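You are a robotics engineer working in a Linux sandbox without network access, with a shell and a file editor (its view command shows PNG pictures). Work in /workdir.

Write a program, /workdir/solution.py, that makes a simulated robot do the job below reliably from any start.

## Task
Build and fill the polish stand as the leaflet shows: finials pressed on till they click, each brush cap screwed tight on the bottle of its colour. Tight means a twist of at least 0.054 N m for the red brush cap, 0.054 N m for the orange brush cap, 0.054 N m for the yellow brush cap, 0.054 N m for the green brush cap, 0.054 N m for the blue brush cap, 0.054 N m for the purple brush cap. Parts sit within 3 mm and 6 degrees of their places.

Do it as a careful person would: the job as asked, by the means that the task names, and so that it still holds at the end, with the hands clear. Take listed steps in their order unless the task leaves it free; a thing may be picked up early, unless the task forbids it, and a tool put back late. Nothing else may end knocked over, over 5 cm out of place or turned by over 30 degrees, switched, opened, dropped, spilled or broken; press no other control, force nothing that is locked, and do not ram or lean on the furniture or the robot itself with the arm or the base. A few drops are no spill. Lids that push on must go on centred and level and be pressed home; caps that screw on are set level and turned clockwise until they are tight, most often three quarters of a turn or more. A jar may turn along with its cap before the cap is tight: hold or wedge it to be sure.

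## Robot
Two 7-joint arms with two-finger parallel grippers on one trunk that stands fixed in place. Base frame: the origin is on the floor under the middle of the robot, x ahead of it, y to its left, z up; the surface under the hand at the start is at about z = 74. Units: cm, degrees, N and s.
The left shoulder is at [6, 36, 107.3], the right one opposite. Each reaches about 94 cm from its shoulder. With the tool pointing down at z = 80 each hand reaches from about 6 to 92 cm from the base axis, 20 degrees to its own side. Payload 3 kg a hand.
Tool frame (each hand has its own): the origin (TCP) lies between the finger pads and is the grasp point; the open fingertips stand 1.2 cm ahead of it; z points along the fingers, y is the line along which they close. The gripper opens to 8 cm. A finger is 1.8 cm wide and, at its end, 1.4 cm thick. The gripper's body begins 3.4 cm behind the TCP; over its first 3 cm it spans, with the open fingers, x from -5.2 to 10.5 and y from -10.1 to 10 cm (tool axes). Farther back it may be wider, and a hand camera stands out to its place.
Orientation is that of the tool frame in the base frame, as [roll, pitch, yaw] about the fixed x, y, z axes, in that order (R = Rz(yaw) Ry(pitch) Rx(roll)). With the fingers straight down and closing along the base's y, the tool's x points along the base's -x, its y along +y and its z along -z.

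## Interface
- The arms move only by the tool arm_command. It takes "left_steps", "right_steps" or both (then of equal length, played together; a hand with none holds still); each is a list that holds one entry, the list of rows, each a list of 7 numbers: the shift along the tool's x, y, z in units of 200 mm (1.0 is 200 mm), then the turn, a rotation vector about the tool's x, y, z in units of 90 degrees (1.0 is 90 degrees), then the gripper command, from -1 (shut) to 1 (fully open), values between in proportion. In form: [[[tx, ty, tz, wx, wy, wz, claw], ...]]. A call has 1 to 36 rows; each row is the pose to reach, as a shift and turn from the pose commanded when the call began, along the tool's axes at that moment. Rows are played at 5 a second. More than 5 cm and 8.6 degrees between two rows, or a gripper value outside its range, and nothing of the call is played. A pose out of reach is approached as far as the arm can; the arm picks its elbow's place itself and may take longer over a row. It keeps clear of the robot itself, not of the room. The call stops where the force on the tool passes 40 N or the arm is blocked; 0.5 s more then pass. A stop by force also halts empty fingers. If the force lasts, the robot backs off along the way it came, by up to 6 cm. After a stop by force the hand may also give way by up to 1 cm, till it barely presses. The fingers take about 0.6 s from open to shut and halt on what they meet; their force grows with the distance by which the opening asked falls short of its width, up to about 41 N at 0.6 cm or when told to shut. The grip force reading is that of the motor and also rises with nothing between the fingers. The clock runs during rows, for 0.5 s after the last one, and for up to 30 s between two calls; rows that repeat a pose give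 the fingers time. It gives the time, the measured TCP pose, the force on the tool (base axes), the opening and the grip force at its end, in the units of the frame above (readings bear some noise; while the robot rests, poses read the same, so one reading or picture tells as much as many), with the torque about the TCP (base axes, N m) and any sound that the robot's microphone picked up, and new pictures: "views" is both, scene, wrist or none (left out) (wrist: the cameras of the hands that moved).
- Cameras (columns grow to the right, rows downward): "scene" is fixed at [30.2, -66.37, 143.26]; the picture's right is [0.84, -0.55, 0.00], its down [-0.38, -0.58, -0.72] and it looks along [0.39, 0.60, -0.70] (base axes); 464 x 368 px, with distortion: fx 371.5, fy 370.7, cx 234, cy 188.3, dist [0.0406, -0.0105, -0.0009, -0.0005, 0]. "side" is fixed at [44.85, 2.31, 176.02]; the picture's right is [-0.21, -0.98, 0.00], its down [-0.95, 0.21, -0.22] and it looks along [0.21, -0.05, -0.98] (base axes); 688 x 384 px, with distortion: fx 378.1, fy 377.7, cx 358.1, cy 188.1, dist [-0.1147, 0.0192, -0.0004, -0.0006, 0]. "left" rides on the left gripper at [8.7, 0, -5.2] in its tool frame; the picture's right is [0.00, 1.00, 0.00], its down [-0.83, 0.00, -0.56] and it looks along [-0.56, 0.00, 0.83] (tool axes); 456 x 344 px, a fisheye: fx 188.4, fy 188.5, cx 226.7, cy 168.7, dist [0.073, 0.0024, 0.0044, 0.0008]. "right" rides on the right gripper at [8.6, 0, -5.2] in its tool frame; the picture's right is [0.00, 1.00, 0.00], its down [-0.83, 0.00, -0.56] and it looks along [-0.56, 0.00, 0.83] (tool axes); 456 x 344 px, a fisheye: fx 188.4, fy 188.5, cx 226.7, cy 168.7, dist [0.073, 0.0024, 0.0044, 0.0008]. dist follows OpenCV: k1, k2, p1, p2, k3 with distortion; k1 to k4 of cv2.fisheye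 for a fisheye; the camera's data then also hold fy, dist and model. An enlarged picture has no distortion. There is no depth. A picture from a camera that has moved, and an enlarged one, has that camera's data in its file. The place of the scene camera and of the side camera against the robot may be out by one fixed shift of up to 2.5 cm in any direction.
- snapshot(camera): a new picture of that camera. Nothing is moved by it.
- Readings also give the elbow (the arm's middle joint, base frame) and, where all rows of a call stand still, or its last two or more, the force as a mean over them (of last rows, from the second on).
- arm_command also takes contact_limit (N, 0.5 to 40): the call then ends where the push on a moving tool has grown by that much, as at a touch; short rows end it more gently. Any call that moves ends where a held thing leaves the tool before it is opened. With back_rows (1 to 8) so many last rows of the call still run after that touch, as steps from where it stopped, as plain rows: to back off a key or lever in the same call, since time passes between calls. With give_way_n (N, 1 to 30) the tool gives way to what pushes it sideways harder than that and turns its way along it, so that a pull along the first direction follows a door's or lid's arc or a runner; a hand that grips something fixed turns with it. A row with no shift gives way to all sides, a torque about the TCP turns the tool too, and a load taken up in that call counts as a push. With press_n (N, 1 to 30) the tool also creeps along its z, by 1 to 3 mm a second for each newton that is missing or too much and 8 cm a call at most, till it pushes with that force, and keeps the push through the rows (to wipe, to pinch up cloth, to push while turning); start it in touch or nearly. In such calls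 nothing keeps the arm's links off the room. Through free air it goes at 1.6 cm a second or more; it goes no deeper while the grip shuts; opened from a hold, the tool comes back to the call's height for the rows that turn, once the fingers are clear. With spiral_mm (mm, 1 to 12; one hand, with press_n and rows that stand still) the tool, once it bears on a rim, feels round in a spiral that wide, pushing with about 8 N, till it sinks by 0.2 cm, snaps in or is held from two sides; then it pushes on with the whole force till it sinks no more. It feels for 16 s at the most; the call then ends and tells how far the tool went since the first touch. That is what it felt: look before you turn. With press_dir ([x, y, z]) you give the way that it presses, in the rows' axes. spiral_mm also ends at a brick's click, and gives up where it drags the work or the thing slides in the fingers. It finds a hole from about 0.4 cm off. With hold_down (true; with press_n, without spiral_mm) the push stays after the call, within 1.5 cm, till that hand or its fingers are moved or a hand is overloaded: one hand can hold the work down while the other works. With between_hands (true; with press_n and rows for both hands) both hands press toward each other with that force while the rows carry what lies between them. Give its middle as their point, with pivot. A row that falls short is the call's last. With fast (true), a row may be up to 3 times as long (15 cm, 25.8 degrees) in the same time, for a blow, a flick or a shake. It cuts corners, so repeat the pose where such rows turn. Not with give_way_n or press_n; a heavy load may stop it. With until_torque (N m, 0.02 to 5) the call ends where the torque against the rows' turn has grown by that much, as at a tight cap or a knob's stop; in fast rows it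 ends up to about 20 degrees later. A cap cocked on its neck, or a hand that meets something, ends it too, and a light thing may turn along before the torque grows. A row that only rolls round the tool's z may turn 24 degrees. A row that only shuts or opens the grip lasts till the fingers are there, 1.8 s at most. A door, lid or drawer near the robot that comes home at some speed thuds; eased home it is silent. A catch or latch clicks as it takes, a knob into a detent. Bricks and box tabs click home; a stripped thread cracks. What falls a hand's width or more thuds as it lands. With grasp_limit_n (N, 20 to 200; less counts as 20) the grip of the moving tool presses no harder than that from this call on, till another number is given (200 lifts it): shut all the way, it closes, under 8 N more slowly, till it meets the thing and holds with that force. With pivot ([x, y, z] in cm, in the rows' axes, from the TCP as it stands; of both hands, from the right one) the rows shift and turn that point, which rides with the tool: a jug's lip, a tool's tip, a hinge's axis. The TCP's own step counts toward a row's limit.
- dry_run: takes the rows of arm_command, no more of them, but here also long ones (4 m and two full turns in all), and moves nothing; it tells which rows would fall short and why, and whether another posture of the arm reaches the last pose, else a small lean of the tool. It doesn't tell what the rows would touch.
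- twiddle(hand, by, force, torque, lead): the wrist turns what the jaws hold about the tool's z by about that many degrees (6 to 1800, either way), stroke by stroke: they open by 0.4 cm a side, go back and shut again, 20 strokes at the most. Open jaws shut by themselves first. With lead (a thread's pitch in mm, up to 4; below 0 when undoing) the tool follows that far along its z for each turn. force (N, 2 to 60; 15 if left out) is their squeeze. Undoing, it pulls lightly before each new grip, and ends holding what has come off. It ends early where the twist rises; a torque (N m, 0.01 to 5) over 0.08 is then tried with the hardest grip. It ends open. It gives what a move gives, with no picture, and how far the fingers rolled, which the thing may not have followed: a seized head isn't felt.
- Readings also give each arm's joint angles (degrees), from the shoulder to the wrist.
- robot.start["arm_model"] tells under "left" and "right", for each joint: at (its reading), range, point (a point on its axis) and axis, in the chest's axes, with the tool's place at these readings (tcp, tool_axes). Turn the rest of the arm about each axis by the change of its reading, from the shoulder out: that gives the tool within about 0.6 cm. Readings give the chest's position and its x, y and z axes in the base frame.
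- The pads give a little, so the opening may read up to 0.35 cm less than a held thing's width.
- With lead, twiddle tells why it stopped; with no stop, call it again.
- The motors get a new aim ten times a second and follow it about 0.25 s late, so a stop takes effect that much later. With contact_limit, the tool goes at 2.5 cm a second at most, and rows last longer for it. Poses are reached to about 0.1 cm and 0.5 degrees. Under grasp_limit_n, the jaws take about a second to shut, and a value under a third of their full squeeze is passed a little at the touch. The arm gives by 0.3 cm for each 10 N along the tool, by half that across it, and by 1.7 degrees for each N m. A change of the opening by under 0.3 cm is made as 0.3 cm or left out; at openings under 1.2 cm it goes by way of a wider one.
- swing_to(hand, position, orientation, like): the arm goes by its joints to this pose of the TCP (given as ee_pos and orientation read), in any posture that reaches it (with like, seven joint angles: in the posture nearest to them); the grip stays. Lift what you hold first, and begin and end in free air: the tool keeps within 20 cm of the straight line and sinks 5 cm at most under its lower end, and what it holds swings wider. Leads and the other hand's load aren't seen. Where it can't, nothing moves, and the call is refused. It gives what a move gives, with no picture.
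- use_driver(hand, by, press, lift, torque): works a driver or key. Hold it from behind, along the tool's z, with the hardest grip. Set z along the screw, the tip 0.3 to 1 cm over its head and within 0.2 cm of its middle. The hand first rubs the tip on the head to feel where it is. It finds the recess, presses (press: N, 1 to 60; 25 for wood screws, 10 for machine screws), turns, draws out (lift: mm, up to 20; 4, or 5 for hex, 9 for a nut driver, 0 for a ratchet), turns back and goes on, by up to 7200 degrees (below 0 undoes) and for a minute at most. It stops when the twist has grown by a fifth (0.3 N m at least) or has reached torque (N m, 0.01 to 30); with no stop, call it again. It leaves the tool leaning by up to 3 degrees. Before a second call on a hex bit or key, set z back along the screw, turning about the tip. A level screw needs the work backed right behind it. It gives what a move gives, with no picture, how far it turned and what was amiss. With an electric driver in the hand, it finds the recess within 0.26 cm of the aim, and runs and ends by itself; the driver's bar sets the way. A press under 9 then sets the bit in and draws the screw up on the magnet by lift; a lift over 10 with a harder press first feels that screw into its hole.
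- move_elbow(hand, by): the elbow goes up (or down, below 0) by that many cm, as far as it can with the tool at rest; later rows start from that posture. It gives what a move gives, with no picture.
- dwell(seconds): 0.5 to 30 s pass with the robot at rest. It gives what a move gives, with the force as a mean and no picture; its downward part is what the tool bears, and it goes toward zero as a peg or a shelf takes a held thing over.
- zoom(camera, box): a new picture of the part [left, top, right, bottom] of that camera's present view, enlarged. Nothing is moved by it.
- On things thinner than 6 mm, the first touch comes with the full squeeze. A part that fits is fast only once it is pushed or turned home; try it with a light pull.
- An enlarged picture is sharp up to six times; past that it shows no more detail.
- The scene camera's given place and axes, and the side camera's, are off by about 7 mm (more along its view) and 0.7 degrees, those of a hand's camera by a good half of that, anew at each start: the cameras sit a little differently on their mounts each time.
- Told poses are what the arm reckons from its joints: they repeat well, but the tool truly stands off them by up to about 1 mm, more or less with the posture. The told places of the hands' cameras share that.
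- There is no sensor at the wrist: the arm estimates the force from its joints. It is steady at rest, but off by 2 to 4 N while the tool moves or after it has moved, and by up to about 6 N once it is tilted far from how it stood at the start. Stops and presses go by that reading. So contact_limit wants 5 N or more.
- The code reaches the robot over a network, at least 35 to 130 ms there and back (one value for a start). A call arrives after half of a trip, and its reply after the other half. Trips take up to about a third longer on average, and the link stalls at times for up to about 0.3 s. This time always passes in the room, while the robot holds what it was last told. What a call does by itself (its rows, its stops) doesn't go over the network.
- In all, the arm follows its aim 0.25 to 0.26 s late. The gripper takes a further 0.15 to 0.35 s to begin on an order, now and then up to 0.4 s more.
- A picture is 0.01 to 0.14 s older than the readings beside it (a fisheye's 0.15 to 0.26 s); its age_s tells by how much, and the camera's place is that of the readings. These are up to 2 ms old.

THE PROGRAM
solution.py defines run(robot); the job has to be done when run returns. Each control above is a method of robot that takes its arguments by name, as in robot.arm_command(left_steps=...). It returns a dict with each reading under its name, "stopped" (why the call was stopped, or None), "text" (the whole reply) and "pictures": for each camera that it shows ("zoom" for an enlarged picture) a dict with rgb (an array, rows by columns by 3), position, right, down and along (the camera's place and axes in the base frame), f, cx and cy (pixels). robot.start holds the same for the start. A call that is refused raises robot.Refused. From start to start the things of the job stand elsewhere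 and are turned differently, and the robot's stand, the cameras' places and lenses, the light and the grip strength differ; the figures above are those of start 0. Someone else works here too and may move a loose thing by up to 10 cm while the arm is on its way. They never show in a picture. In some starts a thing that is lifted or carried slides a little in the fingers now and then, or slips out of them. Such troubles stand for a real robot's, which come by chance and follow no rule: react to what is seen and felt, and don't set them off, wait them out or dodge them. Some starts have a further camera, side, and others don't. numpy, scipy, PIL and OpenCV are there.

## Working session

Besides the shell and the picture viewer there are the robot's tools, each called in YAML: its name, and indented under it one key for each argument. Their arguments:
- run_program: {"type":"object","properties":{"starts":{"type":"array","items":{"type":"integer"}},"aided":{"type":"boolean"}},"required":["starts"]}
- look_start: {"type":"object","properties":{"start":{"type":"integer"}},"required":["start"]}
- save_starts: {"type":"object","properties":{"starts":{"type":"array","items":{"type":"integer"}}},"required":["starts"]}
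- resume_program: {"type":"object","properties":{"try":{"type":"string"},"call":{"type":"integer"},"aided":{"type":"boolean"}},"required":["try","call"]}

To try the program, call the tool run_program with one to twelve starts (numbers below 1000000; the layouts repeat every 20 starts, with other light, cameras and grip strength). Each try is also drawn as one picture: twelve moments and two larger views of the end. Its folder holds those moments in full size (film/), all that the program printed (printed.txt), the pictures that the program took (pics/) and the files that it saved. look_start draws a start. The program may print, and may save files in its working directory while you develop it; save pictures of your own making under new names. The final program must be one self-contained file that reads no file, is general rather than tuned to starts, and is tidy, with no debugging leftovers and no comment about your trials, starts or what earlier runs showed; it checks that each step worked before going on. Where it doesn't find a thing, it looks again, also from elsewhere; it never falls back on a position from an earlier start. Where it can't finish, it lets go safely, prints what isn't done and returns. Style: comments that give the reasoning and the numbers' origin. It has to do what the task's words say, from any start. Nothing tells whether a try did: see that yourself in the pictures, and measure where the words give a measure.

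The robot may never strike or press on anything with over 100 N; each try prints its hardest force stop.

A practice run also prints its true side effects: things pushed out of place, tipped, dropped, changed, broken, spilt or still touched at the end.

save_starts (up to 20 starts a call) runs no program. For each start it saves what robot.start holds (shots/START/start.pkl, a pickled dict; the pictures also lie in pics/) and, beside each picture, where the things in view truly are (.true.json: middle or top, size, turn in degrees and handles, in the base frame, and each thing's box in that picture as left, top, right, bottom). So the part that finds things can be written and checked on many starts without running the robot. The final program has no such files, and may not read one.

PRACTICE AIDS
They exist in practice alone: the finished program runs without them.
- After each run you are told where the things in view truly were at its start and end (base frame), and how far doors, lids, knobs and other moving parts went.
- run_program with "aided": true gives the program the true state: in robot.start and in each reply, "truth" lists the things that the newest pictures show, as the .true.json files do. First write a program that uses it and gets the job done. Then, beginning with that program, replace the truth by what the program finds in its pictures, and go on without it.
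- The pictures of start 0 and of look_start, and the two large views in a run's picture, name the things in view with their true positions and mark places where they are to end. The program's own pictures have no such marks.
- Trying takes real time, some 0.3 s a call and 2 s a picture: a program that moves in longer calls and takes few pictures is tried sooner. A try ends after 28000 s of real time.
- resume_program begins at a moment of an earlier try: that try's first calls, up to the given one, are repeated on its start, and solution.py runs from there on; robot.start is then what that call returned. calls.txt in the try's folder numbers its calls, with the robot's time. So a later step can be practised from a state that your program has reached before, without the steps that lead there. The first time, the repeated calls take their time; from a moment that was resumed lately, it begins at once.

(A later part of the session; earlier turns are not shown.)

```bash
cd /workdir && cat src/f_arm.py src/g_plan.py
```

```text
# ----------------------------------------------------------------------------------------------
# Moving an arm.
# ----------------------------------------------------------------------------------------------

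DOWN = pose(rotation=np.diag([-1.0, 1.0, -1.0]))  # fingers down, camera toward the robot

WIDE = (112, 14, 342, 250)  # the part of a hand's picture that its body leaves free
CAMERA_AT = (8.65, 0, -5.15)  # a hand's camera in the tool frame, from the task sheet

# From the arm's model: the wrist's middle lies 20.7 behind the TCP and 8.8 toward the shoulder,
# and can get 71.9 from the shoulder. The last joint turns 164 either way from its middle.
WRIST_BACK, WRIST_ASIDE, STRETCH, ROLL = 20.7, 8.8, 71.2, 152.0


class Setback(Exception):
    """A step did not go as planned; it is worth looking again and trying anew."""


class Missing(Setback):
    """A thing is not where it was thought to be."""

    def __init__(self, thing, how="is not where it was"):
        super().__init__(f"the {thing.name} {how}")
        self.thing = thing


def tool_down(yaw=0.0, tilt=0.0):
    """A tool orientation; a tilt above 0 points the fingers away from the camera's side."""
    return turn(yaw * Z) @ turn(-tilt * Y) @ DOWN


def yaw_of(T):
    return math.degrees(math.atan2(T[1, 0], T[0, 0]))


def lean_of(axis):
    """The least turn, as a rotation vector, that takes z to this direction."""
    return unit(np.cross(Z, axis)) * math.degrees(math.acos(np.clip(axis[2], -1, 1)))


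class Obstacles:
    """What a hand has to keep clear of: these things and the table."""

    def __init__(self, things):
        self.cloud = np.vstack([np.zeros((0, 3))] + [apply(t.T, t.shape.cloud()) for t in things])
        self.faces = np.vstack([np.zeros((0, 5, 3))] + [[FACES @ t.T[:3, :3].T] * len(t.shape.halves) for t in things])
        self.halves = np.vstack([np.zeros((0, 5))] + [t.shape.halves for t in things])
        centres = np.vstack([np.zeros((0, 3))] + [apply(t.T, t.shape.centres) for t in things])
        self.middles = (self.faces * centres[:, None]).sum(2)

    def room(self, shape, T):
        """The gap, up to 3 cm, between a shape at pose T and the nearest obstacle."""
        corners = shape.corners().reshape(-1, 3)
        cloud = apply(inv(T), self.cloud)
        cloud = cloud[((cloud > corners.min(0) - 3) & (cloud < corners.max(0) + 3)).all(1)]
        corners = apply(T, corners)
        to_solids = (abs(self.faces @ corners.T - self.middles[..., None]) - self.halves[..., None]).max(1)
        return min(shape.distances(cloud).min(initial=3), to_solids.min(initial=3), corners[:, 2].min() - TABLE)


class Arm:
    """One arm with its gripper and camera. Poses that it takes and gives are true ones: sag, the
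    arm's own error as last seen in a picture, is put on and taken off here."""

    def __init__(self, robot, side):
        self.robot, self.side, self.sign = robot, side, 1 if side == "left" else -1
        self.shoulder = robot.start["chest position"] + np.array([6.0, 36.0 * self.sign, 0.0])
        self.reading, self.sag = robot.start, np.eye(4)
        self.aim = self.told  # rows count from the pose last commanded, not from the one reached
        self.claw = 1.0
        self.lens = robot.start["pictures"][side]
        self.mount = pose(CAMERA_AT, (inv(self.told) @ camera_pose(self.lens))[:3, :3])
        self.error = np.eye(4)
        self.table = None  # the table's colour in this camera
        self.held = self.grip = None  # the thing in the fingers, and its pose in the tool frame
        self.clicks = 0

    @property
    def told(self):
        angles = self.reading[self.side + "_orientation"]
        return pose(self.reading[self.side + "_ee_pos"], Rotation.from_euler("xyz", angles, degrees=True).as_matrix())

    @property
    def tool(self):
        return self.sag @ self.told

    @property
    def gap(self):
        return self.reading[self.side + "_finger_gap"]

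    @property
    def force(self):
        return np.array(self.reading[self.side + "_contact_force"])

    def wrist(self, T):
        """Where the wrist's middle is for this pose, and how far the last joint is off its middle."""
        along, span = T[:3, 2], T[:3, 3] - self.shoulder
        outward = unit(span - (span @ along) * along)
        roll = math.degrees(math.atan2(np.cross(outward, T[:3, 0]) @ along, -outward @ T[:3, 0]))
        return T[:3, 3] - WRIST_BACK * along - WRIST_ASIDE * outward, wrap(roll + 45 * self.sign)

    def strain(self, T):
        """0 for an easy pose, more toward the ends of the arm's range, infinite beyond them."""
        wrist, roll = self.wrist(T)
        stretch = norm(wrist - self.shoulder)
        if stretch > STRETCH or abs(roll) > ROLL:
            return math.inf
        return max(0, stretch - 67) ** 2 / 8 + (roll / 130) ** 4

    def within_reach(self, T):
        """The pose, drawn toward the shoulder as far as the arm's length asks."""
        span = self.wrist(T)[0] - self.shoulder
        return pose(-unit(span * [1, 1, 0]) * 1.05 * max(0, norm(span) - STRETCH)) @ T

    def room(self, T, obstacles, gap, load=None):
        """The gap between the obstacles and the hand, the forearm and the load. The forearm is taken
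        as a row of balls; pictures show that it ends in a fork that stands out 13 cm to one side."""
        wrist = self.wrist(T)[0]
        back = unit(self.shoulder - wrist)
        fork = wrist + 7 * self.sign * unit(np.cross(back, T[:3, 2]))
        room = obstacles.room(hand_shape(round(gap, 1)), T)
        for centre, radius in ((wrist, 8), (wrist + 10 * back, 7), (wrist + 20 * back, 7), (fork, 6), (fork + 10 * back, 6)):
            nearest = np.linalg.norm(obstacles.cloud - centre, axis=1).min(initial=centre[2] - TABLE)
            room = min(room, nearest - radius)
        return min(room, obstacles.room(load.shape, T @ self.grip)) if load else room

    def path(self, start, end, step=4.0):
        """Poses from start to end. Turning about the vertical and leaning are blended apart, so
        that a load stays upright and the last joint does not go round by its stop."""
        ends = []
        for T in (start, end):
            lean = lean_of(-T[:3, 2])
            yaw = yaw_of(turn(-lean) @ T @ DOWN)
            span = T[:3, 3] - self.shoulder
            middle = math.degrees(math.atan2(span[1], span[0])) - 45 * self.sign
            ends.append(np.r_[T[:3, 3], middle + wrap(yaw - middle), apply(turn(-yaw * Z), lean)])
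        change = ends[1] - ends[0]
        count = max(1, math.ceil(max(norm(change[:3]) / step, (abs(change[3]) + norm(change[4:])) / 8)))
        return [pose(p[:3]) @ turn(p[3] * Z) @ turn(p[4:]) @ DOWN
                for p in ends[0] + np.outer(np.arange(1, count + 1) / count, change)]

    def call(self, control, **arguments):
        try:
            self.reading = getattr(self.robot, control)(**arguments)
        except self.robot.Refused as refusal:
            self.aim = self.told
            raise Setback(f"a call was refused: {refusal}") from refusal
        self.clicks += "snap" in self.reading["text"]
        if self.held:
            self.held.T = self.tool @ self.grip
            if self.gap < 0.2:  # the thinnest part, the sign, reads 0.36
                thing, self.held, self.aim = self.held, None, self.told
                raise Missing(thing, "has slipped out of the fingers")
        return self.reading["stopped"]

    def rows(self, poses):
        """The poses as the robot wants them: steps from the present aim in its own units."""
        rows, last = [], np.zeros(3)
        for step in inv(self.sag @ self.aim) @ np.array(poses):
            vector = turn_of(step)  # past half a circle it has to go on counting, not jump back
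            last = min(vector, vector - 360 * unit(vector), key=lambda v: norm(v - last))
            rows.append([*map(float, step[:3, 3] / 20), *map(float, last / 90), self.claw])
        return {self.side + "_steps": [rows]}

    def can_reach(self, poses):
        """Asks the robot whether it could go through these poses. Where the tool comes into line
        with the forearm, the joints' stops depend on the way there, which strain knows nothing of."""
        way = []
        for start, end in zip([self.sag @ self.aim] + poses, poses):
            way += [self.within_reach(P) for P in self.path(start, end, 8)[3:-1:4]] + [end]
        try:
            return "fall short" not in self.robot.dry_run(**self.rows(way))["text"]
        except self.robot.Refused:
            return False

    def follow(self, poses, **options):
        """Plays the poses as rows. Gives the reason if the robot stopped on the way."""
        for first in range(0, len(poses), 20):  # 20 rows turn by less than half a circle
            part = poses[first:first + 20]
            rows, self.aim = self.rows(part), inv(self.sag) @ part[-1]
            stopped = self.call("arm_command", **rows, **options)
            if not stopped and "out of reach" in self.reading["text"]:
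                stopped = "out of reach"
            if stopped:
                self.aim = self.told
                return stopped
        return None

    def line(self, T, step=3.0, rest=1, **options):
        """Goes straight to a pose; the rows of rest let the arm, which lags, catch up."""
        return self.follow(self.path(self.sag @ self.aim, T, step) + [T] * rest, **options)

    def go(self, T, step=3.0, **options):
        """As line, where nothing should be met."""
        stopped = self.line(T, step, **options)
        if stopped:
            raise Setback(f"the {self.side} hand was stopped: {stopped}")

    def route(self, T, obstacles):
        """The legs of a way to a pose over whatever stands between, no higher than it takes to
        clear that by 1.5 cm, or failing that by 0.3 cm."""
        def room(P):
            return self.room(self.within_reach(P), obstacles, self.gap, self.held)

        start = self.sag @ self.aim
        at_ends = min(room(start), room(T))
        at_ends -= 0.05 + 0.25 * abs(at_ends)
        routes = [[start, T]] + [
            [start, *(self.within_reach(shift(z=max(start[2, 3], T[2, 3]) + rise - end[2, 3]) @ end)
                      for end in (start, T)), T] for rise in (0, 2, 4, 7, 10, 14, 18, 23, 28)]
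        short = norm(start[:3, 3] - T[:3, 3]) < 3
        for margin, route in itertools.product((1.5, 0.3), routes):
            # Only the way up and the way down may pass as near to things as the two ends lie.
            upright = min(margin, at_ends)
            margins = [upright, margin, upright] if len(route) > 2 else [upright if short else margin]
            legs = list(zip(route, route[1:]))
            if all(room(P) >= least for leg, least in zip(legs, margins) for P in self.path(*leg, 1.5)):
                return [leg for leg in legs if not np.allclose(*leg, atol=0.01)]
        raise Setback(f"no free way for the {self.side} hand")

    def travel(self, T, things):
        """Goes to a pose by a way that is free of these things."""
        legs = self.route(T, Obstacles([thing for thing in things if thing is not self.held]))
        for leg in legs:
            poses = [self.within_reach(P) for P in self.path(*leg)]
            stopped = self.follow(poses + poses[-1:] * (3 if leg is legs[-1] else 0))
            if stopped:
                raise Setback(f"the {self.side} hand was stopped: {stopped}")
        # At rest in free air the arm is within 0.1 of its aim, unless a stop has muddled that.
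        if norm((self.told - self.aim)[:3, 3]) > 0.17:
            note("resync", (self.told - self.aim)[:3, 3])
            self.aim = self.told

    @property
    def wound(self):
        """With the upper arm upright, the first and third joints share an axis, and they can wind
        up against each other till one is at its stop."""
        x, y, _ = self.told[:3, 3] - self.shoulder
        return abs(self.reading[self.side + "_joint angles"][0] + self.sign * math.degrees(math.atan2(y, x))) > 70

    def park(self, things):
        """Goes to its own side of the table. The upper arm is nearly upright there, so the joints
        can be unwound with hardly a move of the hand."""
        aside = shift(57, 62 * self.sign, TABLE + 31) @ tool_down()
        if norm(self.tool[:3, 3] - aside[:3, 3]) > 2:
            self.travel(aside, things)
        if self.wound:
            note("unwind", self.side, np.array(self.reading[self.side + "_joint angles"]))
            with contextlib.suppress(Setback):
                self.call("swing_to", hand=self.side, position=self.reading[self.side + "_ee_pos"],
                          orientation=self.reading[self.side + "_orientation"],
                          like=self.robot.start[self.side + "_joint angles"])
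            self.aim = self.told
            note("unwound", np.array(self.reading[self.side + "_joint angles"]))

    def set_gap(self, gap, **options):
        """Opens or shuts the fingers; such a row lasts till they are there."""
        self.claw = float(np.clip(gap / 4 - 1, -1, 1))
        return self.follow([self.sag @ self.aim] * 2, **options)

    def feel(self):
        """Rubs the load round on the rim that it rests on till it sinks in."""
        down = [float(v) for v in -self.tool[2, :3]]
        self.follow([self.sag @ self.aim] * 2, press_n=8, press_dir=down, spiral_mm=3)
        self.aim = self.told

    def twiddle(self, **how):
        """Turns what lies between the fingers. Gives the reason if it stopped early."""
        stopped = self.call("twiddle", hand=self.side, **how)
        self.aim, self.claw = self.told, self.gap / 4 - 1
        return stopped

    def picture(self, box):
        picture = self.robot.zoom(camera=self.side, box=[float(b) for b in box])["pictures"]["zoom"]
        return View(picture, self, self.gap)

    def look(self, points, margin=12):
        """An enlarged picture that holds these points, as far as the fisheye sees them."""
        x, y, z = apply(inv(self.tool @ self.mount @ self.error), np.reshape(points, (-1, 3))).T
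        angle = np.minimum(np.arctan2(np.hypot(x, y), z), 1.3)
        radius = angle * (1 + self.lens["dist"][0] * angle ** 2) * self.lens["f"]
        pixels = unit(np.c_[x, y]) * radius[:, None] + (self.lens["cx"], self.lens["cy"])
        size = np.array([self.lens["rgb"].shape[1], WIDE[3] + 25])
        low, high = np.clip(pixels.min(0) - margin, 0, size), np.clip(pixels.max(0) + margin, 0, size)
        half = np.clip((high - low).max() / 2, 40, size / 2)  # under 40, enlarging adds no detail
        middle = np.clip((low + high) / 2, half, size - half)
        return self.picture([*(middle - half), *(middle + half)])

    def facing(self, point, distance, yaw, tilt):
        """The tool pose from which the camera looks at a point from this far off."""
        T = tool_down(yaw, tilt)
        return pose(point - apply(T @ self.mount, distance * Z)) @ T


# ----------------------------------------------------------------------------------------------
# Choosing grasps.
# ----------------------------------------------------------------------------------------------

Grasp = collections.namedtuple("Grasp", "pose width cost")  # the tool's pose in the thing's frame
Move = collections.namedtuple("Move", "arm grasp cost index tools")  # tools: the poses at both ends
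OPEN_BY = 1.2  # the fingers come down this much wider than the thing
LET_GO_BY = 0.7
SIGN_HELD = SIGN_HEIGHT - 1.1  # the pads then just cover the corner


def grasps(kind):
    """The ways to hold a kind of thing, apart from those that its symmetry repeats.

    Each puts a point of the pads, 0.4 ahead of the TCP, at a point of the thing, with the hand
    tilted about the line along which the fingers close, which lengthens the reach.
    """
    def ways(point, yaw, width, tilts, best_tilt=0, cost=0.0):
        return [Grasp(pose(point) @ tool_down(yaw, tilt) @ shift(z=-0.4), width,
                      cost + (abs(tilt - best_tilt) / 40) ** 2) for tilt in tilts]

    def fallen(heights, width):
        """Steep grasps, so far off the axis that the fingertips clear what the thing lies on."""
        for z, tilt in itertools.product(heights, (-90, -65, -55, -45, -35, 35, 45, 55, 65, 90)):
            tip = 0.8 * abs(math.sin(math.radians(tilt))) + 0.9 * math.cos(math.radians(tilt))
            yield from ways((-np.sign(tilt) * max(0, tip + 0.3 - width / 2), 0, z), 0, width, [tilt], tilt, 3)

    upright = (-45, -30, -15, 0, 15, 25, 35, 45, 55)
    if kind == "riser":
        # Leaning back lets the camera see the riser's end, which tells if it slides along.
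        return [g for x in (-1, -2.5, 1) for g in ways((x, 0, 2.2), 0, 4.6, (-20, -10, 0, 15), -20, abs(x + 1) / 4)]
    if kind == "bar":
        # With the fingers in two wells, nothing sticks out at the sides, where there is no room.
        web = WELL_PITCH - 2 * WELL_HALF
        return ([g for x in (-3, 3) for g in ways((x, 0, 1.1), 90, web, (0, 10), 0)]
                + ways((-1, 0, 1.3), 0, 4.6, (-20, 0), -20, 2))
    if kind == "sign":
        # By an upper corner, leaning outward along the sign, with the camera on either side.
        tilts = spread(-60, 15, 7.5)
        return [g for x, yaw in ((5.9, 0), (-5.9, 180)) for flip in (1, -1)
                for g in ways((x, 0, SIGN_HELD), yaw + 90 - 90 * flip, 0.4, flip * tilts, -25 * flip)]
    if kind == "finial":
        return [*(g for z in (1.1, 1.3, 1.45) for g in ways((0, 0, z), 0, 1.6, upright, 0, 2 * (z - 1.1))),
                *fallen((1.1, 1.45), 1.6)]
    if kind == "bottle":
        # A high grip takes the hand over the caps in the rack; the round neck allows any turn.
        return [*(g for z in (2.8, 3.2, 3.6) for g in ways((0, 0, z), 0, 2.6, upright, 0, 4 * (z - 2.8) ** 2)),
                *(g for yaw in range(0, 90, 15) for g in ways((0, 0, 4.6), yaw, 1.2, (0, 15, 25), 0, 8)),
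                *fallen((2.0, 2.8, 3.2), 2.6)]
    return [*ways((0, 0, 2.3), 0, 1.75, upright), *fallen((1.5, 2.3), 1.75)]


def on_corner(grasp, lean, inward=0.0):
    """The sign, in its own frame, set on the corner that lies under the hand and shifted inward."""
    end = math.copysign(1, grasp[0, 3])
    return shift(end * (SIGN_HALF - inward)) @ turn(end * lean * Y) @ shift(-end * SIGN_HALF)


def hand_cost(arm, T, gap, obstacles, slack=0.0):
    """How awkward it is to have the hand here and to come and go by the way straight up, for
    which its fingers should close along a level line."""
    if T[2, 2] > -0.2 or abs(T[2, 1]) > 0.6:
        return math.inf
    cost = arm.strain(T) + arm.strain(shift(z=6) @ T) + (T[2, 1] / 0.175) ** 2
    if cost < math.inf:
        room = slack + min(arm.room(shift(z=z) @ T, obstacles, gap) for z in (0, 3))
        cost += math.inf if room < 0.15 else 0.25 / min(room, 1.5)
    return cost


def best_spin(arm, thing, T, grasp, gap, obstacles):
    """Of the turns that leave a thing at pose T looking the same, the one that suits the hand
    best, and its cost."""
    spins = [turn(angle * Z) for angle in thing.shape.turns]
    costs = [hand_cost(arm, T @ spin @ grasp, gap, obstacles) for spin in spins]
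    return spins[int(np.argmin(costs))], min(costs)


def moves(arms, thing, start, end, things):
    """The ways for the arms to take a thing from one pose to another, the easiest first. A grasp
    that has been tried on it before gives way to a fresh one."""
    obstacles = Obstacles([other for other in things if other is not thing])
    ends = ((start, OPEN_BY), (end, LET_GO_BY))
    queue = [(grasp.cost + 0.5 * thing.tried[arm, index], index, arm.side, arm, grasp, [])
             for arm in arms for index, grasp in enumerate(grasps(thing.kind))]
    heapq.heapify(queue)
    while queue:  # costs only grow, so the two ends need be weighed only for the front runner
        cost, index, side, arm, grasp, spins = heapq.heappop(queue)
        if len(spins) == len(ends):
            tools = [T @ spin @ grasp.pose for (T, _), spin in zip(ends, spins)]
            yield Move(arm, grasp._replace(pose=spins[0] @ grasp.pose), cost, index, tools)
        else:
            T, opening = ends[len(spins)]
            spin, extra = best_spin(arm, thing, T, grasp.pose, grasp.width + opening, obstacles)
            if extra < math.inf:
                heapq.heappush(queue, (cost + extra, index, side, arm, grasp, spins + [spin]))
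```

```bash
cd /workdir && cat src/h_scene.py
```

```text
# ----------------------------------------------------------------------------------------------
# Keeping track of where things are.
# ----------------------------------------------------------------------------------------------

FRONT_ROW, BACK_ROW = ("red", "orange", "yellow"), ("green", "blue", "purple")  # from the left
COLOURS = FRONT_ROW + BACK_ROW
WORK_AREA = (36, 102, -66, 50)  # the part of the table that the hands can get at
COARSE = (0.5, 0.3, 0.2, 0.12, 0.08, 0.05)  # reaches for a fit that starts half a cm off

# The turns to try in a search. Sign and leaflet face the robot more or less.
TURNS = dict(bottle=np.arange(0, 90, 15), finial=[0], knob=[0], board=np.arange(-150, -29, 6),
             leaflet=np.arange(-140, -39, 5))


def seek_standing(views, thing, things, height=TABLE):
    """Looks for a thing that stands at this height. Gives its pose, or None."""
    kind, hidden = thing.kind, 0
    if kind == "cap":
        kind = "knob"
    elif kind == "sign":
        kind, hidden = "board", HOLDER_HEIGHT - HOLDER_FLOOR
    rest = shift(z=0.3) @ turn(-30 * X) if kind == "leaflet" else shift(z=hidden)
    rests = [(shift(z=height) @ rest, TURNS.get(kind, np.arange(-180, 0, 5)))]
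    others = [other for other in things if other is not thing]
    T = search(views, Thing(kind, thing.colour), others, rests, WORK_AREA)
    return None if T is None else T @ shift(z=-hidden)


def on_side(thing):
    """The pose of a thing that lies on the plane z = 0, with its top toward x."""
    return shift(z=thing.shape.halves[0, 0]) @ turn(90 * Y) @ pose(-thing.shape.centres[0])


def seek_fallen(views, thing, things):
    """Looks for a small thing that may have landed anyhow, on the table or on something else. Its
    colour in pictures from several sides gives its middle; there, all its leans are tried."""
    def tumbling(trial):
        return Freedom(trial.T @ pose(centre), (0.5, 0.5, 0.5, 10, 10, 10 * (thing.kind == "bottle")), [trial])

    others, centre = [other for other in things if other is not thing], thing.shape.centres[0]
    masks = [open_ground(view, thing, others) for view in views]
    heights = TABLE + spread(0.8, 11, 0.6)
    points = grid(spread(*WORK_AREA[:2], 0.6), spread(*WORK_AREA[2:], 0.6), heights)
    likes = []
    for view, mask in zip(views, masks):
        like = cv2.GaussianBlur(colour_map(view, thing.colour) * mask, (0, 0), view.focal * thing.shape.halves[0, 0] / 50)
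        pixels = view.project(points.reshape(-1, len(heights), 3)).astype(np.float32)
        likes.append(cv2.remap(like, pixels, None, cv2.INTER_LINEAR).ravel())
    likes = np.sort(likes, 0)
    merit = likes[-2] + likes.mean(0) / 2  # it takes two pictures to fix a point
    leans = [turn(yaw * Z) @ turn(lean * Y) @ turn(spin * Z) @ pose(-centre)
             for lean in (0, 25, 50, 72, 90, 108) for yaw in range(0, 360 if lean else 1, 20)
             for spin in ((0, 30, 60) if thing.kind == "bottle" else (0,))]
    shifts = grid(*[spread(-0.8, 0.8, 0.4)] * 3)
    best = (PRESENT, None)
    for _ in range(3):
        if merit.max() < 0.3:
            break
        point = points[merit.argmax()]
        merit[np.linalg.norm(points - point, axis=1) < 2.5] = 0
        starts = []
        for T in pose(point) @ np.array(leans):
            scores = sum(likeness(view, thing, mask, T, shifts) for view, mask in zip(views, masks))
            starts.append((scores.max(), pose(shifts[scores.argmax()]) @ T))
        starts = [T for _, T in sorted(starts, key=lambda start: -start[0])[:40]]
        best = max(best, weigh(views, thing, others, starts, tumbling, COARSE[:4]), key=lambda found: found[0])
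    note("fallen", thing.name, best[0])
    return best[1]


class Scene:
    """The things, the two arms, and the looking that keeps the poses true."""

    def __init__(self, robot):
        self.right, self.left = self.arms = Arm(robot, "right"), Arm(robot, "left")
        self.slab, self.leaflet = Thing("slab", "white"), Thing("leaflet", "white")
        self.sign, self.holder, self.rack = Thing("sign", "black"), Thing("holder", None), Thing("rack", None)
        self.riser = Thing("riser", "black")
        self.bars = [Thing("bar", "brown", "well bar") for _ in range(2)]
        self.bottles = {c: Thing("bottle", c, c + " bottle") for c in COLOURS}
        self.caps = {c: Thing("cap", c, c + " cap") for c in COLOURS}
        self.finials = [Thing("finial", "brass") for _ in range(2)]
        # In the order of finding them: big things first, so that no small one is seen in them.
        self.all = [self.slab, self.leaflet, self.sign, self.holder, self.riser, *self.bars,
                    *self.bottles.values(), *self.caps.values(), self.rack, *self.finials]

    @property
    def things(self):
        return [thing for thing in self.all if thing.T is not None]

    def riders(self, base):
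        return [rider for thing in self.things if thing.base is base for rider in [thing] + self.riders(thing)]

    @staticmethod
    def root(thing):
        """The loose thing at the bottom of the pile that this one is part of."""
        while thing.base is not None:
            thing = thing.base
        return thing

    def move_to(self, thing, T):
        motion = T @ inv(thing.T)
        for part in [thing] + self.riders(thing):
            part.T = motion @ part.T

    def other(self, arm):
        return self.left if arm is self.right else self.right

    def use(self, arm):
        """Makes an arm ready for work and takes the other one out of the way."""
        self.other(arm).park(self.things)
        if arm.wound:
            arm.park(self.things)
        return arm

    def overlook(self, arm, y, x=57.7, tilt=0):
        """A wide picture from above, from a height that clears everything on the table."""
        self.use(arm).travel(arm.within_reach(shift(x, y, TABLE + 33) @ tool_down(0, tilt)), self.things)
        return arm.picture(WIDE)

    def circle(self, arm, point, stations):
        """Pictures of a point from several sides: (distance, yaw, tilt) for each."""
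        views = []
        for station in stations:
            T = arm.facing(point, *station)
            arm.travel(arm.within_reach(shift(z=max(0, TABLE + 22 - T[2, 3])) @ T), self.things)
            views.append(arm.look(point + grid((-11, 11), (-11, 11), [0])))
        return views

    def survey(self):
        """Finds everything and works out how the cameras sit on their mounts.

        A mount's error of several mm shifts all that the camera sees in a way that turns with
        the hand, so pictures of the same things from several sides give it away.
        """
        right, left = self.arms
        wide = [self.overlook(right, -50)]
        for y in (-24, -4, 14, -40):
            wide.append(self.overlook(right, y))
            right.table = np.median([view.image[:300] for view in wide], (0, 1, 2))
            if self.find_slab(wide[-1]):
                break
        else:
            raise Setback("the slab is not to be seen")
        mounts = [Freedom(np.eye(4), [0.5] * 6, eye=arm) for arm in self.arms]
        coarse = (1.4, 1.0, 0.7, 0.5, 0.3, 0.2, 0.1)
        views = wide[-1:] + self.circle(right, apply(self.slab.T, 3 * Z),
                                        ((29, 0, 0), (36, 35, 15), (29, 90, -5), (29, -80, -25)))
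        trials = []
        for T in (self.slab.T, self.slab.T @ turn(180 * Z)):  # only its posts tell front from back
            self.slab.T, right.error, mounts[0].total = T, np.eye(4), np.zeros(6)
            freedoms = [mounts[0], on_table(self.slab, 1.0)]
            for count in range(1, len(views) + 1):  # one more side at a time keeps each edge within reach
                support, _ = fit(views[:count], [self.slab], self.things, freedoms, coarse)[self.slab]
            trials.append((support, self.slab.T, right.error, mounts[0].total))
        note("slab", *[t[0] for t in trials])
        _, self.slab.T, right.error, mounts[0].total = max(trials, key=lambda trial: trial[0])

        wide += [self.overlook(left, y) for y in (28, self.slab.T[1, 3] + 16)]
        left.table = np.median([view.image[:300] for view in wide[-2:]], (0, 1, 2))
        fit(wide[-1:], [self.slab], self.things, mounts[1:], coarse)
        wide.append(self.overlook(left, 0, 68, 25))  # the back of the table, for what stands tall
        for thing in self.all:
            self.find_in(wide, thing)
        bottles = [b.T[:3, 3] for b in self.bottles.values() if b.T is not None] or [self.slab.T[:3, 3]]
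        views += self.circle(left, np.mean(bottles, 0) + 2 * Z, ((29, 60, -25), (36, -20, 15), (29, -100, -5)))
        views += [view for view in wide if view not in views]
        subjects = [thing for thing in self.things if thing is not self.leaflet]
        freedoms = mounts + [on_table(thing) for thing in subjects]
        fit(views, subjects, self.things, freedoms, (0.5, 0.35, 0.25))
        freedoms += [Freedom(view.tool, [0.03] * 6, views=[view]) for view in views]  # each posture's sag
        fit(views, subjects, self.things, freedoms, (0.2, 0.12, 0.08, 0.05))
        for thing in self.all:
            if not self.find_in(views, thing) and thing.colour:
                with contextlib.suppress(Missing):  # it is looked for again when its turn has come
                    self.hunt(thing, lambda fresh: self.find_in(fresh, thing))

    def find_slab(self, view):
        def loosely(thing):  # the camera's height and tilt are not known well yet
            return Freedom(pose(thing.T[:3, 3]), (0.5, 0.5, 0.5, 0.5, 0.5, 3), [thing])

        T = search([view], self.slab, [], [(shift(z=TABLE), np.arange(-180, 0, 5))], WORK_AREA, loosely)
        if T is not None:
            self.slab.T = shift(*T[:2, 3], TABLE) @ turn(yaw_of(T) * Z)
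        return T is not None

    def find_in(self, views, thing):
        """Looks in these pictures for a thing whose place is not known. Tells whether it now is."""
        if thing.T is None and thing.colour:
            height = dict(cap=RACK_HEIGHT, sign=HOLDER_FLOOR).get(thing.kind, 0)
            thing.T = seek_standing(views, thing, self.things, TABLE + height)
            if thing is self.sign and thing.T is not None:
                self.holder.T, thing.base = thing.T @ shift(z=-height), self.holder
            if thing.kind == "cap":
                self.find_rack()
        return thing.T is not None

    def find_rack(self):
        """The rack has the table's colour, so it is found by the row of caps that stand in it."""
        caps = list(self.caps.values())
        if all(cap.T is not None and cap.base is None for cap in caps):
            points = np.array([cap.T[:2, 3] for cap in caps])
            along = np.linalg.svd(points - points.mean(0))[2][0]
            self.rack.T = shift(*points.mean(0), TABLE) @ turn(math.degrees(math.atan2(along[1], along[0])) * Z)
            for cap in caps:
                cap.base = self.rack

    def measure(self, arm, views, subjects, reaches=(0.18, 0.12, 0.08, 0.05)):
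        """Refits things, and what the hand holds, to pictures taken from about one posture."""
        freedoms = [Freedom(pose(arm.tool[:3, 3]), (0, 0, 0.05, 0.04, 0.04, 0), [arm.held] * bool(arm.held), views)]
        for thing in self.things:
            riders = self.riders(thing)
            if thing is arm.held:
                thing.T = views[-1].tool @ arm.grip
                freedoms.append(Freedom(views[-1].tool, (0.06, 0.06, 0.06, 0.4, 0.7, 0.4), [thing]))
            elif thing.base is None and any(t in subjects for t in [thing] + riders):
                freedoms.append(on_table(thing, also=riders))
            elif thing in subjects:  # it has only its play on the base
                freedoms.append(on_table(thing, 0.04, 2.0 if thing.kind == "bottle" else 0.1, riders))
        support = fit(views, subjects, self.things, freedoms, reaches)
        arm.sag = views[-1].tool @ inv(arm.told)
        if arm.held:
            arm.grip = inv(views[-1].tool) @ arm.held.T
        return support

    def relocate(self, views, thing):
        """Finds a thing anew in these pictures, and with it all that it stands on or carries.
        Tells whether it was found."""
        root = self.root(thing)
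        group = [root] + self.riders(root)
        if len(group) == 1:
            T = None if thing.kind == "cap" else seek_standing(views, thing, self.things)
            if T is None and thing.kind in SMALL:
                T = seek_fallen(views, thing, self.things)
            thing.T = thing.T if T is None else T
            return T is not None

        # What stands on top shows best. Where it is found, the group is turned about it till the
        # edges of all fit.
        anchor = max(group, key=lambda t: (t.kind in ("cap", "sign"), t is thing and not self.riders(t),
                                           t.kind == "bottle", t.kind == "bar", t.T[2, 3]))
        T = seek_standing(views, anchor, [t for t in self.things if t not in group], anchor.T[2, 3])
        if T is None:
            return False
        trials = [(0.6, root.T)]  # a true fit finds over 0.75 of the edges
        offset = pose(-anchor.T[:3, 3]) @ root.T
        for angle in range(-60, 61, 5):
            self.move_to(root, pose(T[:3, 3]) @ turn(angle * Z) @ offset)
            support = fit(views, group, self.things, [on_table(root, also=group[1:])], COARSE[:4])
            trials.append((share_found(support), root.T))
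        best = max(trials, key=lambda trial: trial[0])
        note("group", root.name, best[0], vec(best[1]))
        self.move_to(root, best[1])
        return best is not trials[0]

    def hunt(self, thing, found):
        """Takes pictures till found(pictures) is true: first round the thing's last place, from
        three sides, then all over the table. Gives the pictures."""
        free = [arm for arm in self.arms if not arm.held]
        point = np.r_[(self.slab if thing.T is None else thing).T[:2, 3], TABLE + 2]
        nearest = min(free, key=lambda arm: norm(point - arm.shoulder))
        stations = [(nearest, nearest.facing(point, 36, yaw * nearest.sign, tilt))
                    for yaw, tilt in ((0, -10), (-75, -15), (60, -25))]
        stations += [(arm, shift(x, y * arm.sign, TABLE + 33) @ tool_down(0, tilt)) for arm in free
                     for x, y, tilt in ((58, 0, 0), (70, 8, 25), (76, 28, 0), (58, 26, 0), (58, 52, 0), (40, 16, 0))]
        views = []
        for arm, T in stations:
            self.use(arm).travel(arm.within_reach(T), self.things)
            views.append(arm.picture(WIDE))
            if len(views) > 1 and found(views[-3:]):
                return views
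        raise Missing(thing, "is nowhere to be seen")
```

```bash
cd /workdir && cat src/i_job.py
```

```text
# ----------------------------------------------------------------------------------------------
# Taking things and setting them down.
# ----------------------------------------------------------------------------------------------


class Place(collections.namedtuple("Place", "base seat depth")):
    """Where a thing is to go: its base (None for the table), its pose on that, and how far it has
    to be lowered from the first touch."""

    @property
    def T(self):
        return self.seat if self.base is None else self.base.T @ self.seat

    def tool(self, arm, height):
        """The tool pose that holds the arm's load this high over its seat."""
        return shift(z=height) @ self.T @ inv(arm.grip)

    def misfit(self, thing):
        """How far the worst corner of a thing is over or under its seat."""
        return abs(thing.corners() - thing.corners(self.T))[:, 2].max()


SEATED = 0.3  # the task's 3 mm


class Hands(Scene):

    def obstacles(self, thing):
        return Obstacles([other for other in self.things if other is not thing])

    def stand(self):
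        """The parts that make up the stand's frame so far."""
        return [self.slab] + [t for t in self.riders(self.slab) if t.kind in ("riser", "bar")]

    def confirm(self, arm, thing):
        """Looks whether a thing is where it is thought to be, and measures it there."""
        views = [arm.look(thing.corners(), 25)]
        evidence, T = weigh(views, thing, self.things, near(thing, thing.T))
        note("confirm", thing.name, evidence, vec(inv(thing.T) @ T))
        if evidence < PRESENT:
            thing.tried.clear()  # no grasp is to blame
            raise Missing(thing)
        root = self.root(thing)
        self.move_to(root, T @ inv(thing.T) @ root.T)
        self.measure(arm, views, [thing])

    def approach(self, arm, thing, grasp):
        """Brings the open fingers round a thing, after a last look at it from just above."""
        self.use(arm).set_gap(grasp.width + OPEN_BY)
        aside = shift(0, -14, 7) if thing is self.sign else np.eye(4)  # seen edge on, it shows too little
        arm.travel(arm.within_reach(shift(z=6) @ thing.T @ aside @ grasp.pose), self.things)
        self.confirm(arm, thing)
        arm.go(shift(z=3.5) @ thing.T @ grasp.pose, 1.0, rest=0, contact_limit=10)
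        arm.go(thing.T @ grasp.pose, 0.4, rest=2, contact_limit=10)

    def grab(self, arm, thing, grasp):
        arm.set_gap(0)
        if abs(arm.gap - grasp.width) > min(0.4, grasp.width / 2):
            raise Missing(thing, "is not between the fingers")

    def pick(self, thing, move):
        arm, grasp = move.arm, move.grasp
        note("plan", thing.name, move.arm.side, vec(move.grasp.pose), move.cost)
        thing.tried[arm, move.index] += 1
        self.approach(arm, thing, grasp)
        self.grab(arm, thing, grasp)
        # While it still stands on its base its height is known, which makes this the best moment
        # to measure how it lies in the fingers.
        self.measure(arm, [arm.look(thing.corners())], [thing])
        arm.held, arm.grip, thing.base = thing, inv(arm.tool) @ thing.T, None
        note("grip", vec(arm.grip @ grasp.pose))
        arm.go(shift(z=5.5) @ arm.sag @ arm.aim, 0.8)  # that clears a bottle, known or not

    def look_at_load(self, arm, also=()):
        """Takes pictures of the load and follows it if it has slid between the pads. The sign is
        edge on to its own hand's camera, so the other hand looks as well."""
        thing = arm.held
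        views = [arm.look([*thing.corners(), *also])]
        tool, things = views[0].tool, self.things
        if thing is self.sign:
            views.append(self.other(arm).look(thing.corners(), 25))
            things.append(types.SimpleNamespace(T=tool, shape=views[0].hand))  # it hides a part
        T = slid_to(views, thing, things, tool, arm.grip)
        if T is not None:
            arm.grip, thing.T = inv(tool) @ T, T
        return views[0]

    def aim_at(self, arm, place):
        """Measures the load and the place in the same pictures, so that the camera's own errors
        fall out of the difference."""
        thing, views, bases = arm.held, [], []
        if place.base is not None:
            bases = [place.base]
            if place.base not in (self.rack, self.holder):
                bases = list(dict.fromkeys(self.stand() + bases))
            views = [arm.look(bases[0].corners())]
            if thing is self.riser and len(views[0].edges(self.slab, self.things)[0]) < 40:
                arm.go(shift(x=-6) @ arm.tool, rest=3)  # it hides the slab, so a look past its side
                views = [arm.look(self.slab.corners())]
        mouth = grid((-1.5, 1.5), (-1.5, 1.5), place.depth + thing.shape.corners()[..., 2].min())
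        views.append(self.look_at_load(arm, apply(place.T, mouth)))
        if bases:
            self.measure(arm, views, bases, (0.5, 0.3, 0.2))
        support = self.measure(arm, views, bases + [thing] * (thing is not self.sign))
        if bases and share_found({base: support[base] for base in bases}) < 0.55:  # 0.75 and up is usual
            raise Missing(bases[0])

    def lower(self, arm, place):
        """Lowers the load into its place: gently at the rim, more firmly once it is guided. The
        parts have under 0.1 cm of play, so now and then one has to feel its way off a rim."""
        def height(tool):
            return (tool @ arm.grip - place.T)[2, 3]

        arm.go(place.tool(arm, place.depth + 0.4), 0.3, rest=2)
        note("hover", vec(inv(place.T) @ arm.held.T))
        for goal, step, limit in ((max(place.depth - 0.6, 0), 0.1, 8), (0, 0.25, 18)):
            if height(arm.tool) > goal + 0.15:
                aim = arm.sag @ arm.aim
                arm.line(shift(z=goal - height(aim)) @ aim, step, contact_limit=limit)
            if place.depth and height(arm.tool) > goal + SEATED:
                note("rim", vec(inv(place.T) @ arm.held.T))
                arm.feel()
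        note("deep", vec(inv(place.T) @ arm.held.T))

    def slot_in(self, arm, place):
        """The slot is only 0.1 wider and longer than the sign, which also hides it. So the corner
        under the hand goes in first, well inside the slot's length; it is drawn against the
        slot's end, and then the other corner is let down."""
        grasp = inv(arm.grip)

        def tool(depth, inward, lean):
            return place.T @ shift(0, across, place.depth - depth) @ on_corner(grasp, lean, inward) @ grasp

        for across in (0, -0.07, 0.07, -0.14, 0.14, -0.21, 0.21):
            arm.go(tool(-0.6, 0.8, 7), 0.3, rest=2)
            stopped = arm.line(tool(0.8, 0.8, 7), 0.12, contact_limit=8)
            note("peck", across, vec(inv(tool(0.8, 0.8, 7) @ arm.grip) @ arm.held.T), stopped)
            if arm.tool[2, 3] < tool(0.5, 0.8, 7)[2, 3]:
                # Drawing 0.6 too far keeps the corner at the end; the sign gives way in the pads.
                # Turning back 2.2 degrees too far then makes up for that at the hand's height.
                arm.go(tool(0.8, -0.6, 7), 0.2)
                for lean in (5, 3, 1, -1, -2.2):
                    arm.go(tool(0.8, -0.6, lean), 0.15, rest=0)
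                note("level", vec(inv(place.T) @ arm.held.T))
                arm.line(tool(place.depth, -0.6, -2.2), 0.15, rest=2, contact_limit=10)
                note("down", vec(inv(place.T) @ arm.held.T))
                break

    def watch(self, arm, place):
        """Sets a hand where it sees the face of the sign at a place: over the caps, but under the
        other hand, and with 4 cm to spare for that arm's moves."""
        obstacles = Obstacles(self.things)
        for distance, tilt, angle in itertools.product((32, 40, 50), (25, 38, 10), (30, 45, 60)):
            T = arm.facing(apply(place.T, 12 * Z), distance, yaw_of(place.T) + 90 - angle * arm.sign, tilt)
            if hand_cost(arm, T, arm.gap, obstacles) < 3 and arm.room(T, obstacles, arm.gap) > 2.9:
                if arm.can_reach([T, shift(y=-4 * arm.sign) @ T]):
                    return arm.travel(T, self.things)

    def suited(self, arm, place):
        """The place with its seat turned as suits the hand that holds the load, or None."""
        obstacles = self.obstacles(arm.held)
        places = [place._replace(seat=place.seat @ turn(angle * Z)) for angle in arm.held.shape.turns]
        # The load never lies in the fingers quite as planned, hence the slack.
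        costs = [hand_cost(arm, place.tool(arm, 0), arm.gap + LET_GO_BY, obstacles, 0.2) for place in places]
        return next((places[k] for k in np.argsort(costs)
                     if costs[k] < math.inf and self.feasible(arm, [places[k].tool(arm, 0)])), None)

    def put(self, arm, place):
        """Brings the load to its place and lets it go there, once it is seen to be down."""
        thing = self.use(arm).held
        for _ in range(3):
            place = self.suited(arm, place)
            if place is None:
                raise Setback(f"the {thing.name} cannot be set down as it is held")
            arm.travel(place.tool(arm, place.depth + 1.5), self.things)
            if thing is self.sign:
                self.watch(self.other(arm), place)
            self.aim_at(arm, place)
            if thing is self.sign:
                self.slot_in(arm, place)
            else:
                self.lower(arm, place)
            if thing.kind in LONG and thing.T[2, 3] - place.T[2, 3] < 0.7:
                self.look_at_load(arm)  # with one end held up, it may only have swung in the pads
            note("misfit", place.misfit(thing))
            if place.misfit(thing) < SEATED + 0.1:
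                arm.held, thing.T, thing.base = None, place.T, place.base
                return self.let_go(arm)
            arm.go(shift(z=place.depth + 1.5 - thing.T[2, 3] + place.T[2, 3]) @ arm.tool, 0.4, rest=3)
        raise Setback(f"the {thing.name} does not go in")

    def let_go(self, arm):
        arm.held = None
        arm.set_gap(arm.gap + LET_GO_BY)
        arm.go(shift(z=5) @ arm.sag @ arm.aim, 1.0, rest=3)

    def is_seated(self, views, thing, T):
        """Whether a thing shows at this pose on the stand. Its hole or post leaves it no way
        sideways, so that what offset there is tells its height."""
        def rising(trial):
            return Freedom(T, (0.04, 0.04, 0.5, 0.3, 1.0, 0.3), [trial])

        evidence, seen = weigh(views, thing, self.things, [T], rising, (0.3, 0.2, 0.12))
        note("seated", thing.name, evidence, vec(inv(T) @ seen))
        offsets = thing.corners(seen) - thing.corners(T)
        return evidence > PRESENT and max(abs(offsets[:, 2]).max(), norm(offsets.mean(0))) < SEATED

    def check_seat(self, arm, thing):
        views = [arm.look(thing.corners(), 40)]
        self.measure(arm, views, [t for t in self.stand() if t is not thing], (0.3, 0.2, 0.12, 0.08))
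        return self.is_seated(views, thing, thing.T)

    def free_spots(self, thing, radius):
        """Places on the table with this much room round them, the handiest first."""
        obstacles = self.obstacles(thing)
        spots = [shift(x, y, TABLE) @ turn(90 * Z) for x, y in grid(spread(42, 78, 4), spread(-52, 40, 4))]
        return [Place(None, T, 0) for T in sorted(spots, key=lambda T: norm(T[:2, 3] - (54, 0)))
                if np.linalg.norm(obstacles.cloud[:, :2] - T[:2, 3], axis=1).min() > radius
                and obstacles.room(thing.shape, shift(z=6) @ T @ shift(z=-3 * (thing.kind != "cap"))) > 2.9]

    def spare_spots(self, thing):
        """Where a thing can be left upright for a while, the handiest first."""
        if thing is self.sign:
            return [Place(self.holder, shift(z=HOLDER_FLOOR), HOLDER_HEIGHT - HOLDER_FLOOR)]
        if thing.kind != "cap":
            return self.free_spots(thing, 6)[:8] + self.free_spots(thing, 14)[:4]
        caps = [cap for cap in self.things if cap.kind == "cap" and cap is not thing]
        holes = [Place(self.rack, shift(RACK_PITCH * (k - 2.5), 0, RACK_HEIGHT), STEM) for k in range(6)]
        return [hole for hole in holes
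                if self.rack.T is not None and all(norm((hole.T - cap.T)[:3, 3]) > 2 for cap in caps)]

    def feasible(self, arm, tools):
        """Whether the arm gets to these poses, coming from above and leaving that way."""
        if math.inf in map(arm.strain, tools):
            return False
        if all(T[2, 2] < -0.85 for T in tools):  # within 30 degrees of upright, strain is right
            return True
        return self.use(arm).can_reach([shift(z=z) @ T for T in tools for z in (6, 0, 6)])

    def plan(self, thing, start, end):
        """The easiest move that takes a thing from one pose to another, or None."""
        options = moves(self.arms, thing, start, end, self.things)
        return next((move for move in options if self.feasible(move.arm, move.tools)), None)

    def fetch(self, thing, place):
        """Takes a thing into a hand that can bring it to its place. Gives that arm."""
        if thing.base is self.holder:
            return self.pull_out(thing, place)
        for _ in range(3):
            move = self.plan(thing, thing.T, place.T)
            if move:
                self.pick(thing, move)
                return move.arm
            if not (self.relay(thing, place) or self.rake(thing, place) or self.lay_out(thing, place)):
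                break
        raise Setback(f"neither hand can bring the {thing.name} to its place")

    def relay(self, thing, place):
        """Takes a thing to a spot from which a hand can bring it on. Tells whether there is one."""
        options = []
        for spot in self.spare_spots(thing):
            first = self.plan(thing, thing.T, spot.T)
            second = first and self.plan(thing, spot.T, place.T)
            if second:
                options.append((first.cost + second.cost, first, spot))
        if options:
            _, move, spot = min(options, key=lambda option: option[0])
            note("relay", thing.name, move.arm.side, vec(spot.seat))
            self.pick(thing, move)
            self.put(move.arm, spot)
        return bool(options)

    def lay_out(self, thing, place):
        """To stand a fallen thing up, the hand has to lean far over from the side of its top. Where
        there is no room for that, it is first laid elsewhere. Tells whether that was of any use."""
        if thing.T[2, 2] > 0.95:
            return False
        for spot, yaw in itertools.product(self.free_spots(thing, 14)[:12:3], (90, 45, 135, 0, 180)):
            spot = spot._replace(seat=spot.seat @ turn(yaw * Z) @ on_side(thing))
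            move = self.plan(thing, thing.T, spot.T)
            if move and any(self.plan(thing, spot.T, goal.T) for goal in [place] + self.spare_spots(thing)[-3:]):
                note("lay out", thing.name, move.arm.side, vec(spot.seat))
                self.pick(thing, move)
                self.put(move.arm, spot)
                return True
        return False

    def rake(self, block, place):
        """Draws a long block aside with the shut fingertips, where the hand, which is 20 cm wide,
        has no room to grasp it. Tells whether that was of any use."""
        if block.kind not in ("riser", "bar"):
            return False
        obstacles, (_, half_width, half_height) = self.obstacles(block), block.shape.halves[0, :3]
        for pull, tilt, arm, spin in itertools.product(range(2, 9), (0, 12, 25), self.arms, (0, 180)):
            start = block.T @ turn(spin * Z)
            end = start @ shift(y=-pull)
            hook = shift(0, half_width + 1.0, max(0.5, 2 * half_height - 1.5)) @ tool_down(90, tilt) @ shift(z=-1.2)
            tools = [start @ shift(y=0.6) @ hook, end @ hook]
            if (sum(hand_cost(arm, T, 0, obstacles) for T in tools) < math.inf
                    and all(obstacles.room(block.shape, start @ shift(0, -y, 1)) > 0.5 for y in range(1, pull + 1))
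                    and self.plan(block, end, place.T)):
                note("rake", arm.side, pull, tilt)
                self.approach(arm, block, Grasp(inv(block.T) @ tools[0], -OPEN_BY, 0))
                arm.go(tools[1], 0.4, rest=2, contact_limit=15)
                block.T = end
                self.let_go(arm)
                return True
        return False

    def pull_out(self, sign, place):
        """Takes the sign out of its holder. The fingers have to lie along its faces, which leaves
        a far sign out of reach. But a hand that leans toward the robot reaches farther, the more so
        with its fingers wide open: the far one tips the sign and its light holder toward the hand.
        The holder settles back as the sign comes out."""
        def leaning(lean):
            short = min(SIGN_HELD * math.sin(math.radians(lean)), 3.2)  # open fingers span 4 each way
            met = sign.T @ shift(z=SIGN_HELD) @ turn(lean * X) @ shift(0, -short, -SIGN_HELD)
            for move in moves(self.arms, sign, met, place.T, self.things):
                yield move.cost + 2 * (lean > 0), lean, short, move

        for _, lean, short, move in heapq.merge(*map(leaning, range(0, 37, 3))):
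            in_slot = [place.T @ on_corner(move.grasp.pose, angle) @ move.grasp.pose for angle in (8, -4)]
            if self.feasible(move.arm, move.tools + in_slot):
                break
        else:
            raise Setback("neither hand can bring the sign to its place")
        arm, grasp = move.arm, move.grasp
        note("plan", arm.side, lean, vec(grasp.pose), move.cost)
        sign.tried[arm, move.index] += 1
        self.approach(arm, sign, Grasp(inv(sign.T) @ move.tools[0], grasp.width + 2 * short, 0))
        edge = shift(0, -self.holder.shape.halves[0, 1], -HOLDER_FLOOR)
        for angle in range(lean + 1):  # no further than it takes to keep it within reach
            tipped = sign.T @ edge @ turn(angle * X) @ inv(edge)
            if arm.strain(tipped @ grasp.pose) <= arm.strain(move.tools[0]):
                break
        arm.go(tipped @ grasp.pose, 0.3)
        for gap in np.arange(arm.gap - 1, 1.2, -1):  # by steps, so that it is not flung over
            arm.set_gap(gap)
        self.grab(arm, sign, grasp)
        arm.held, arm.grip, sign.base = sign, inv(grasp.pose), None
        arm.go(tipped @ shift(z=5.5) @ grasp.pose, 0.4)
        return arm
```

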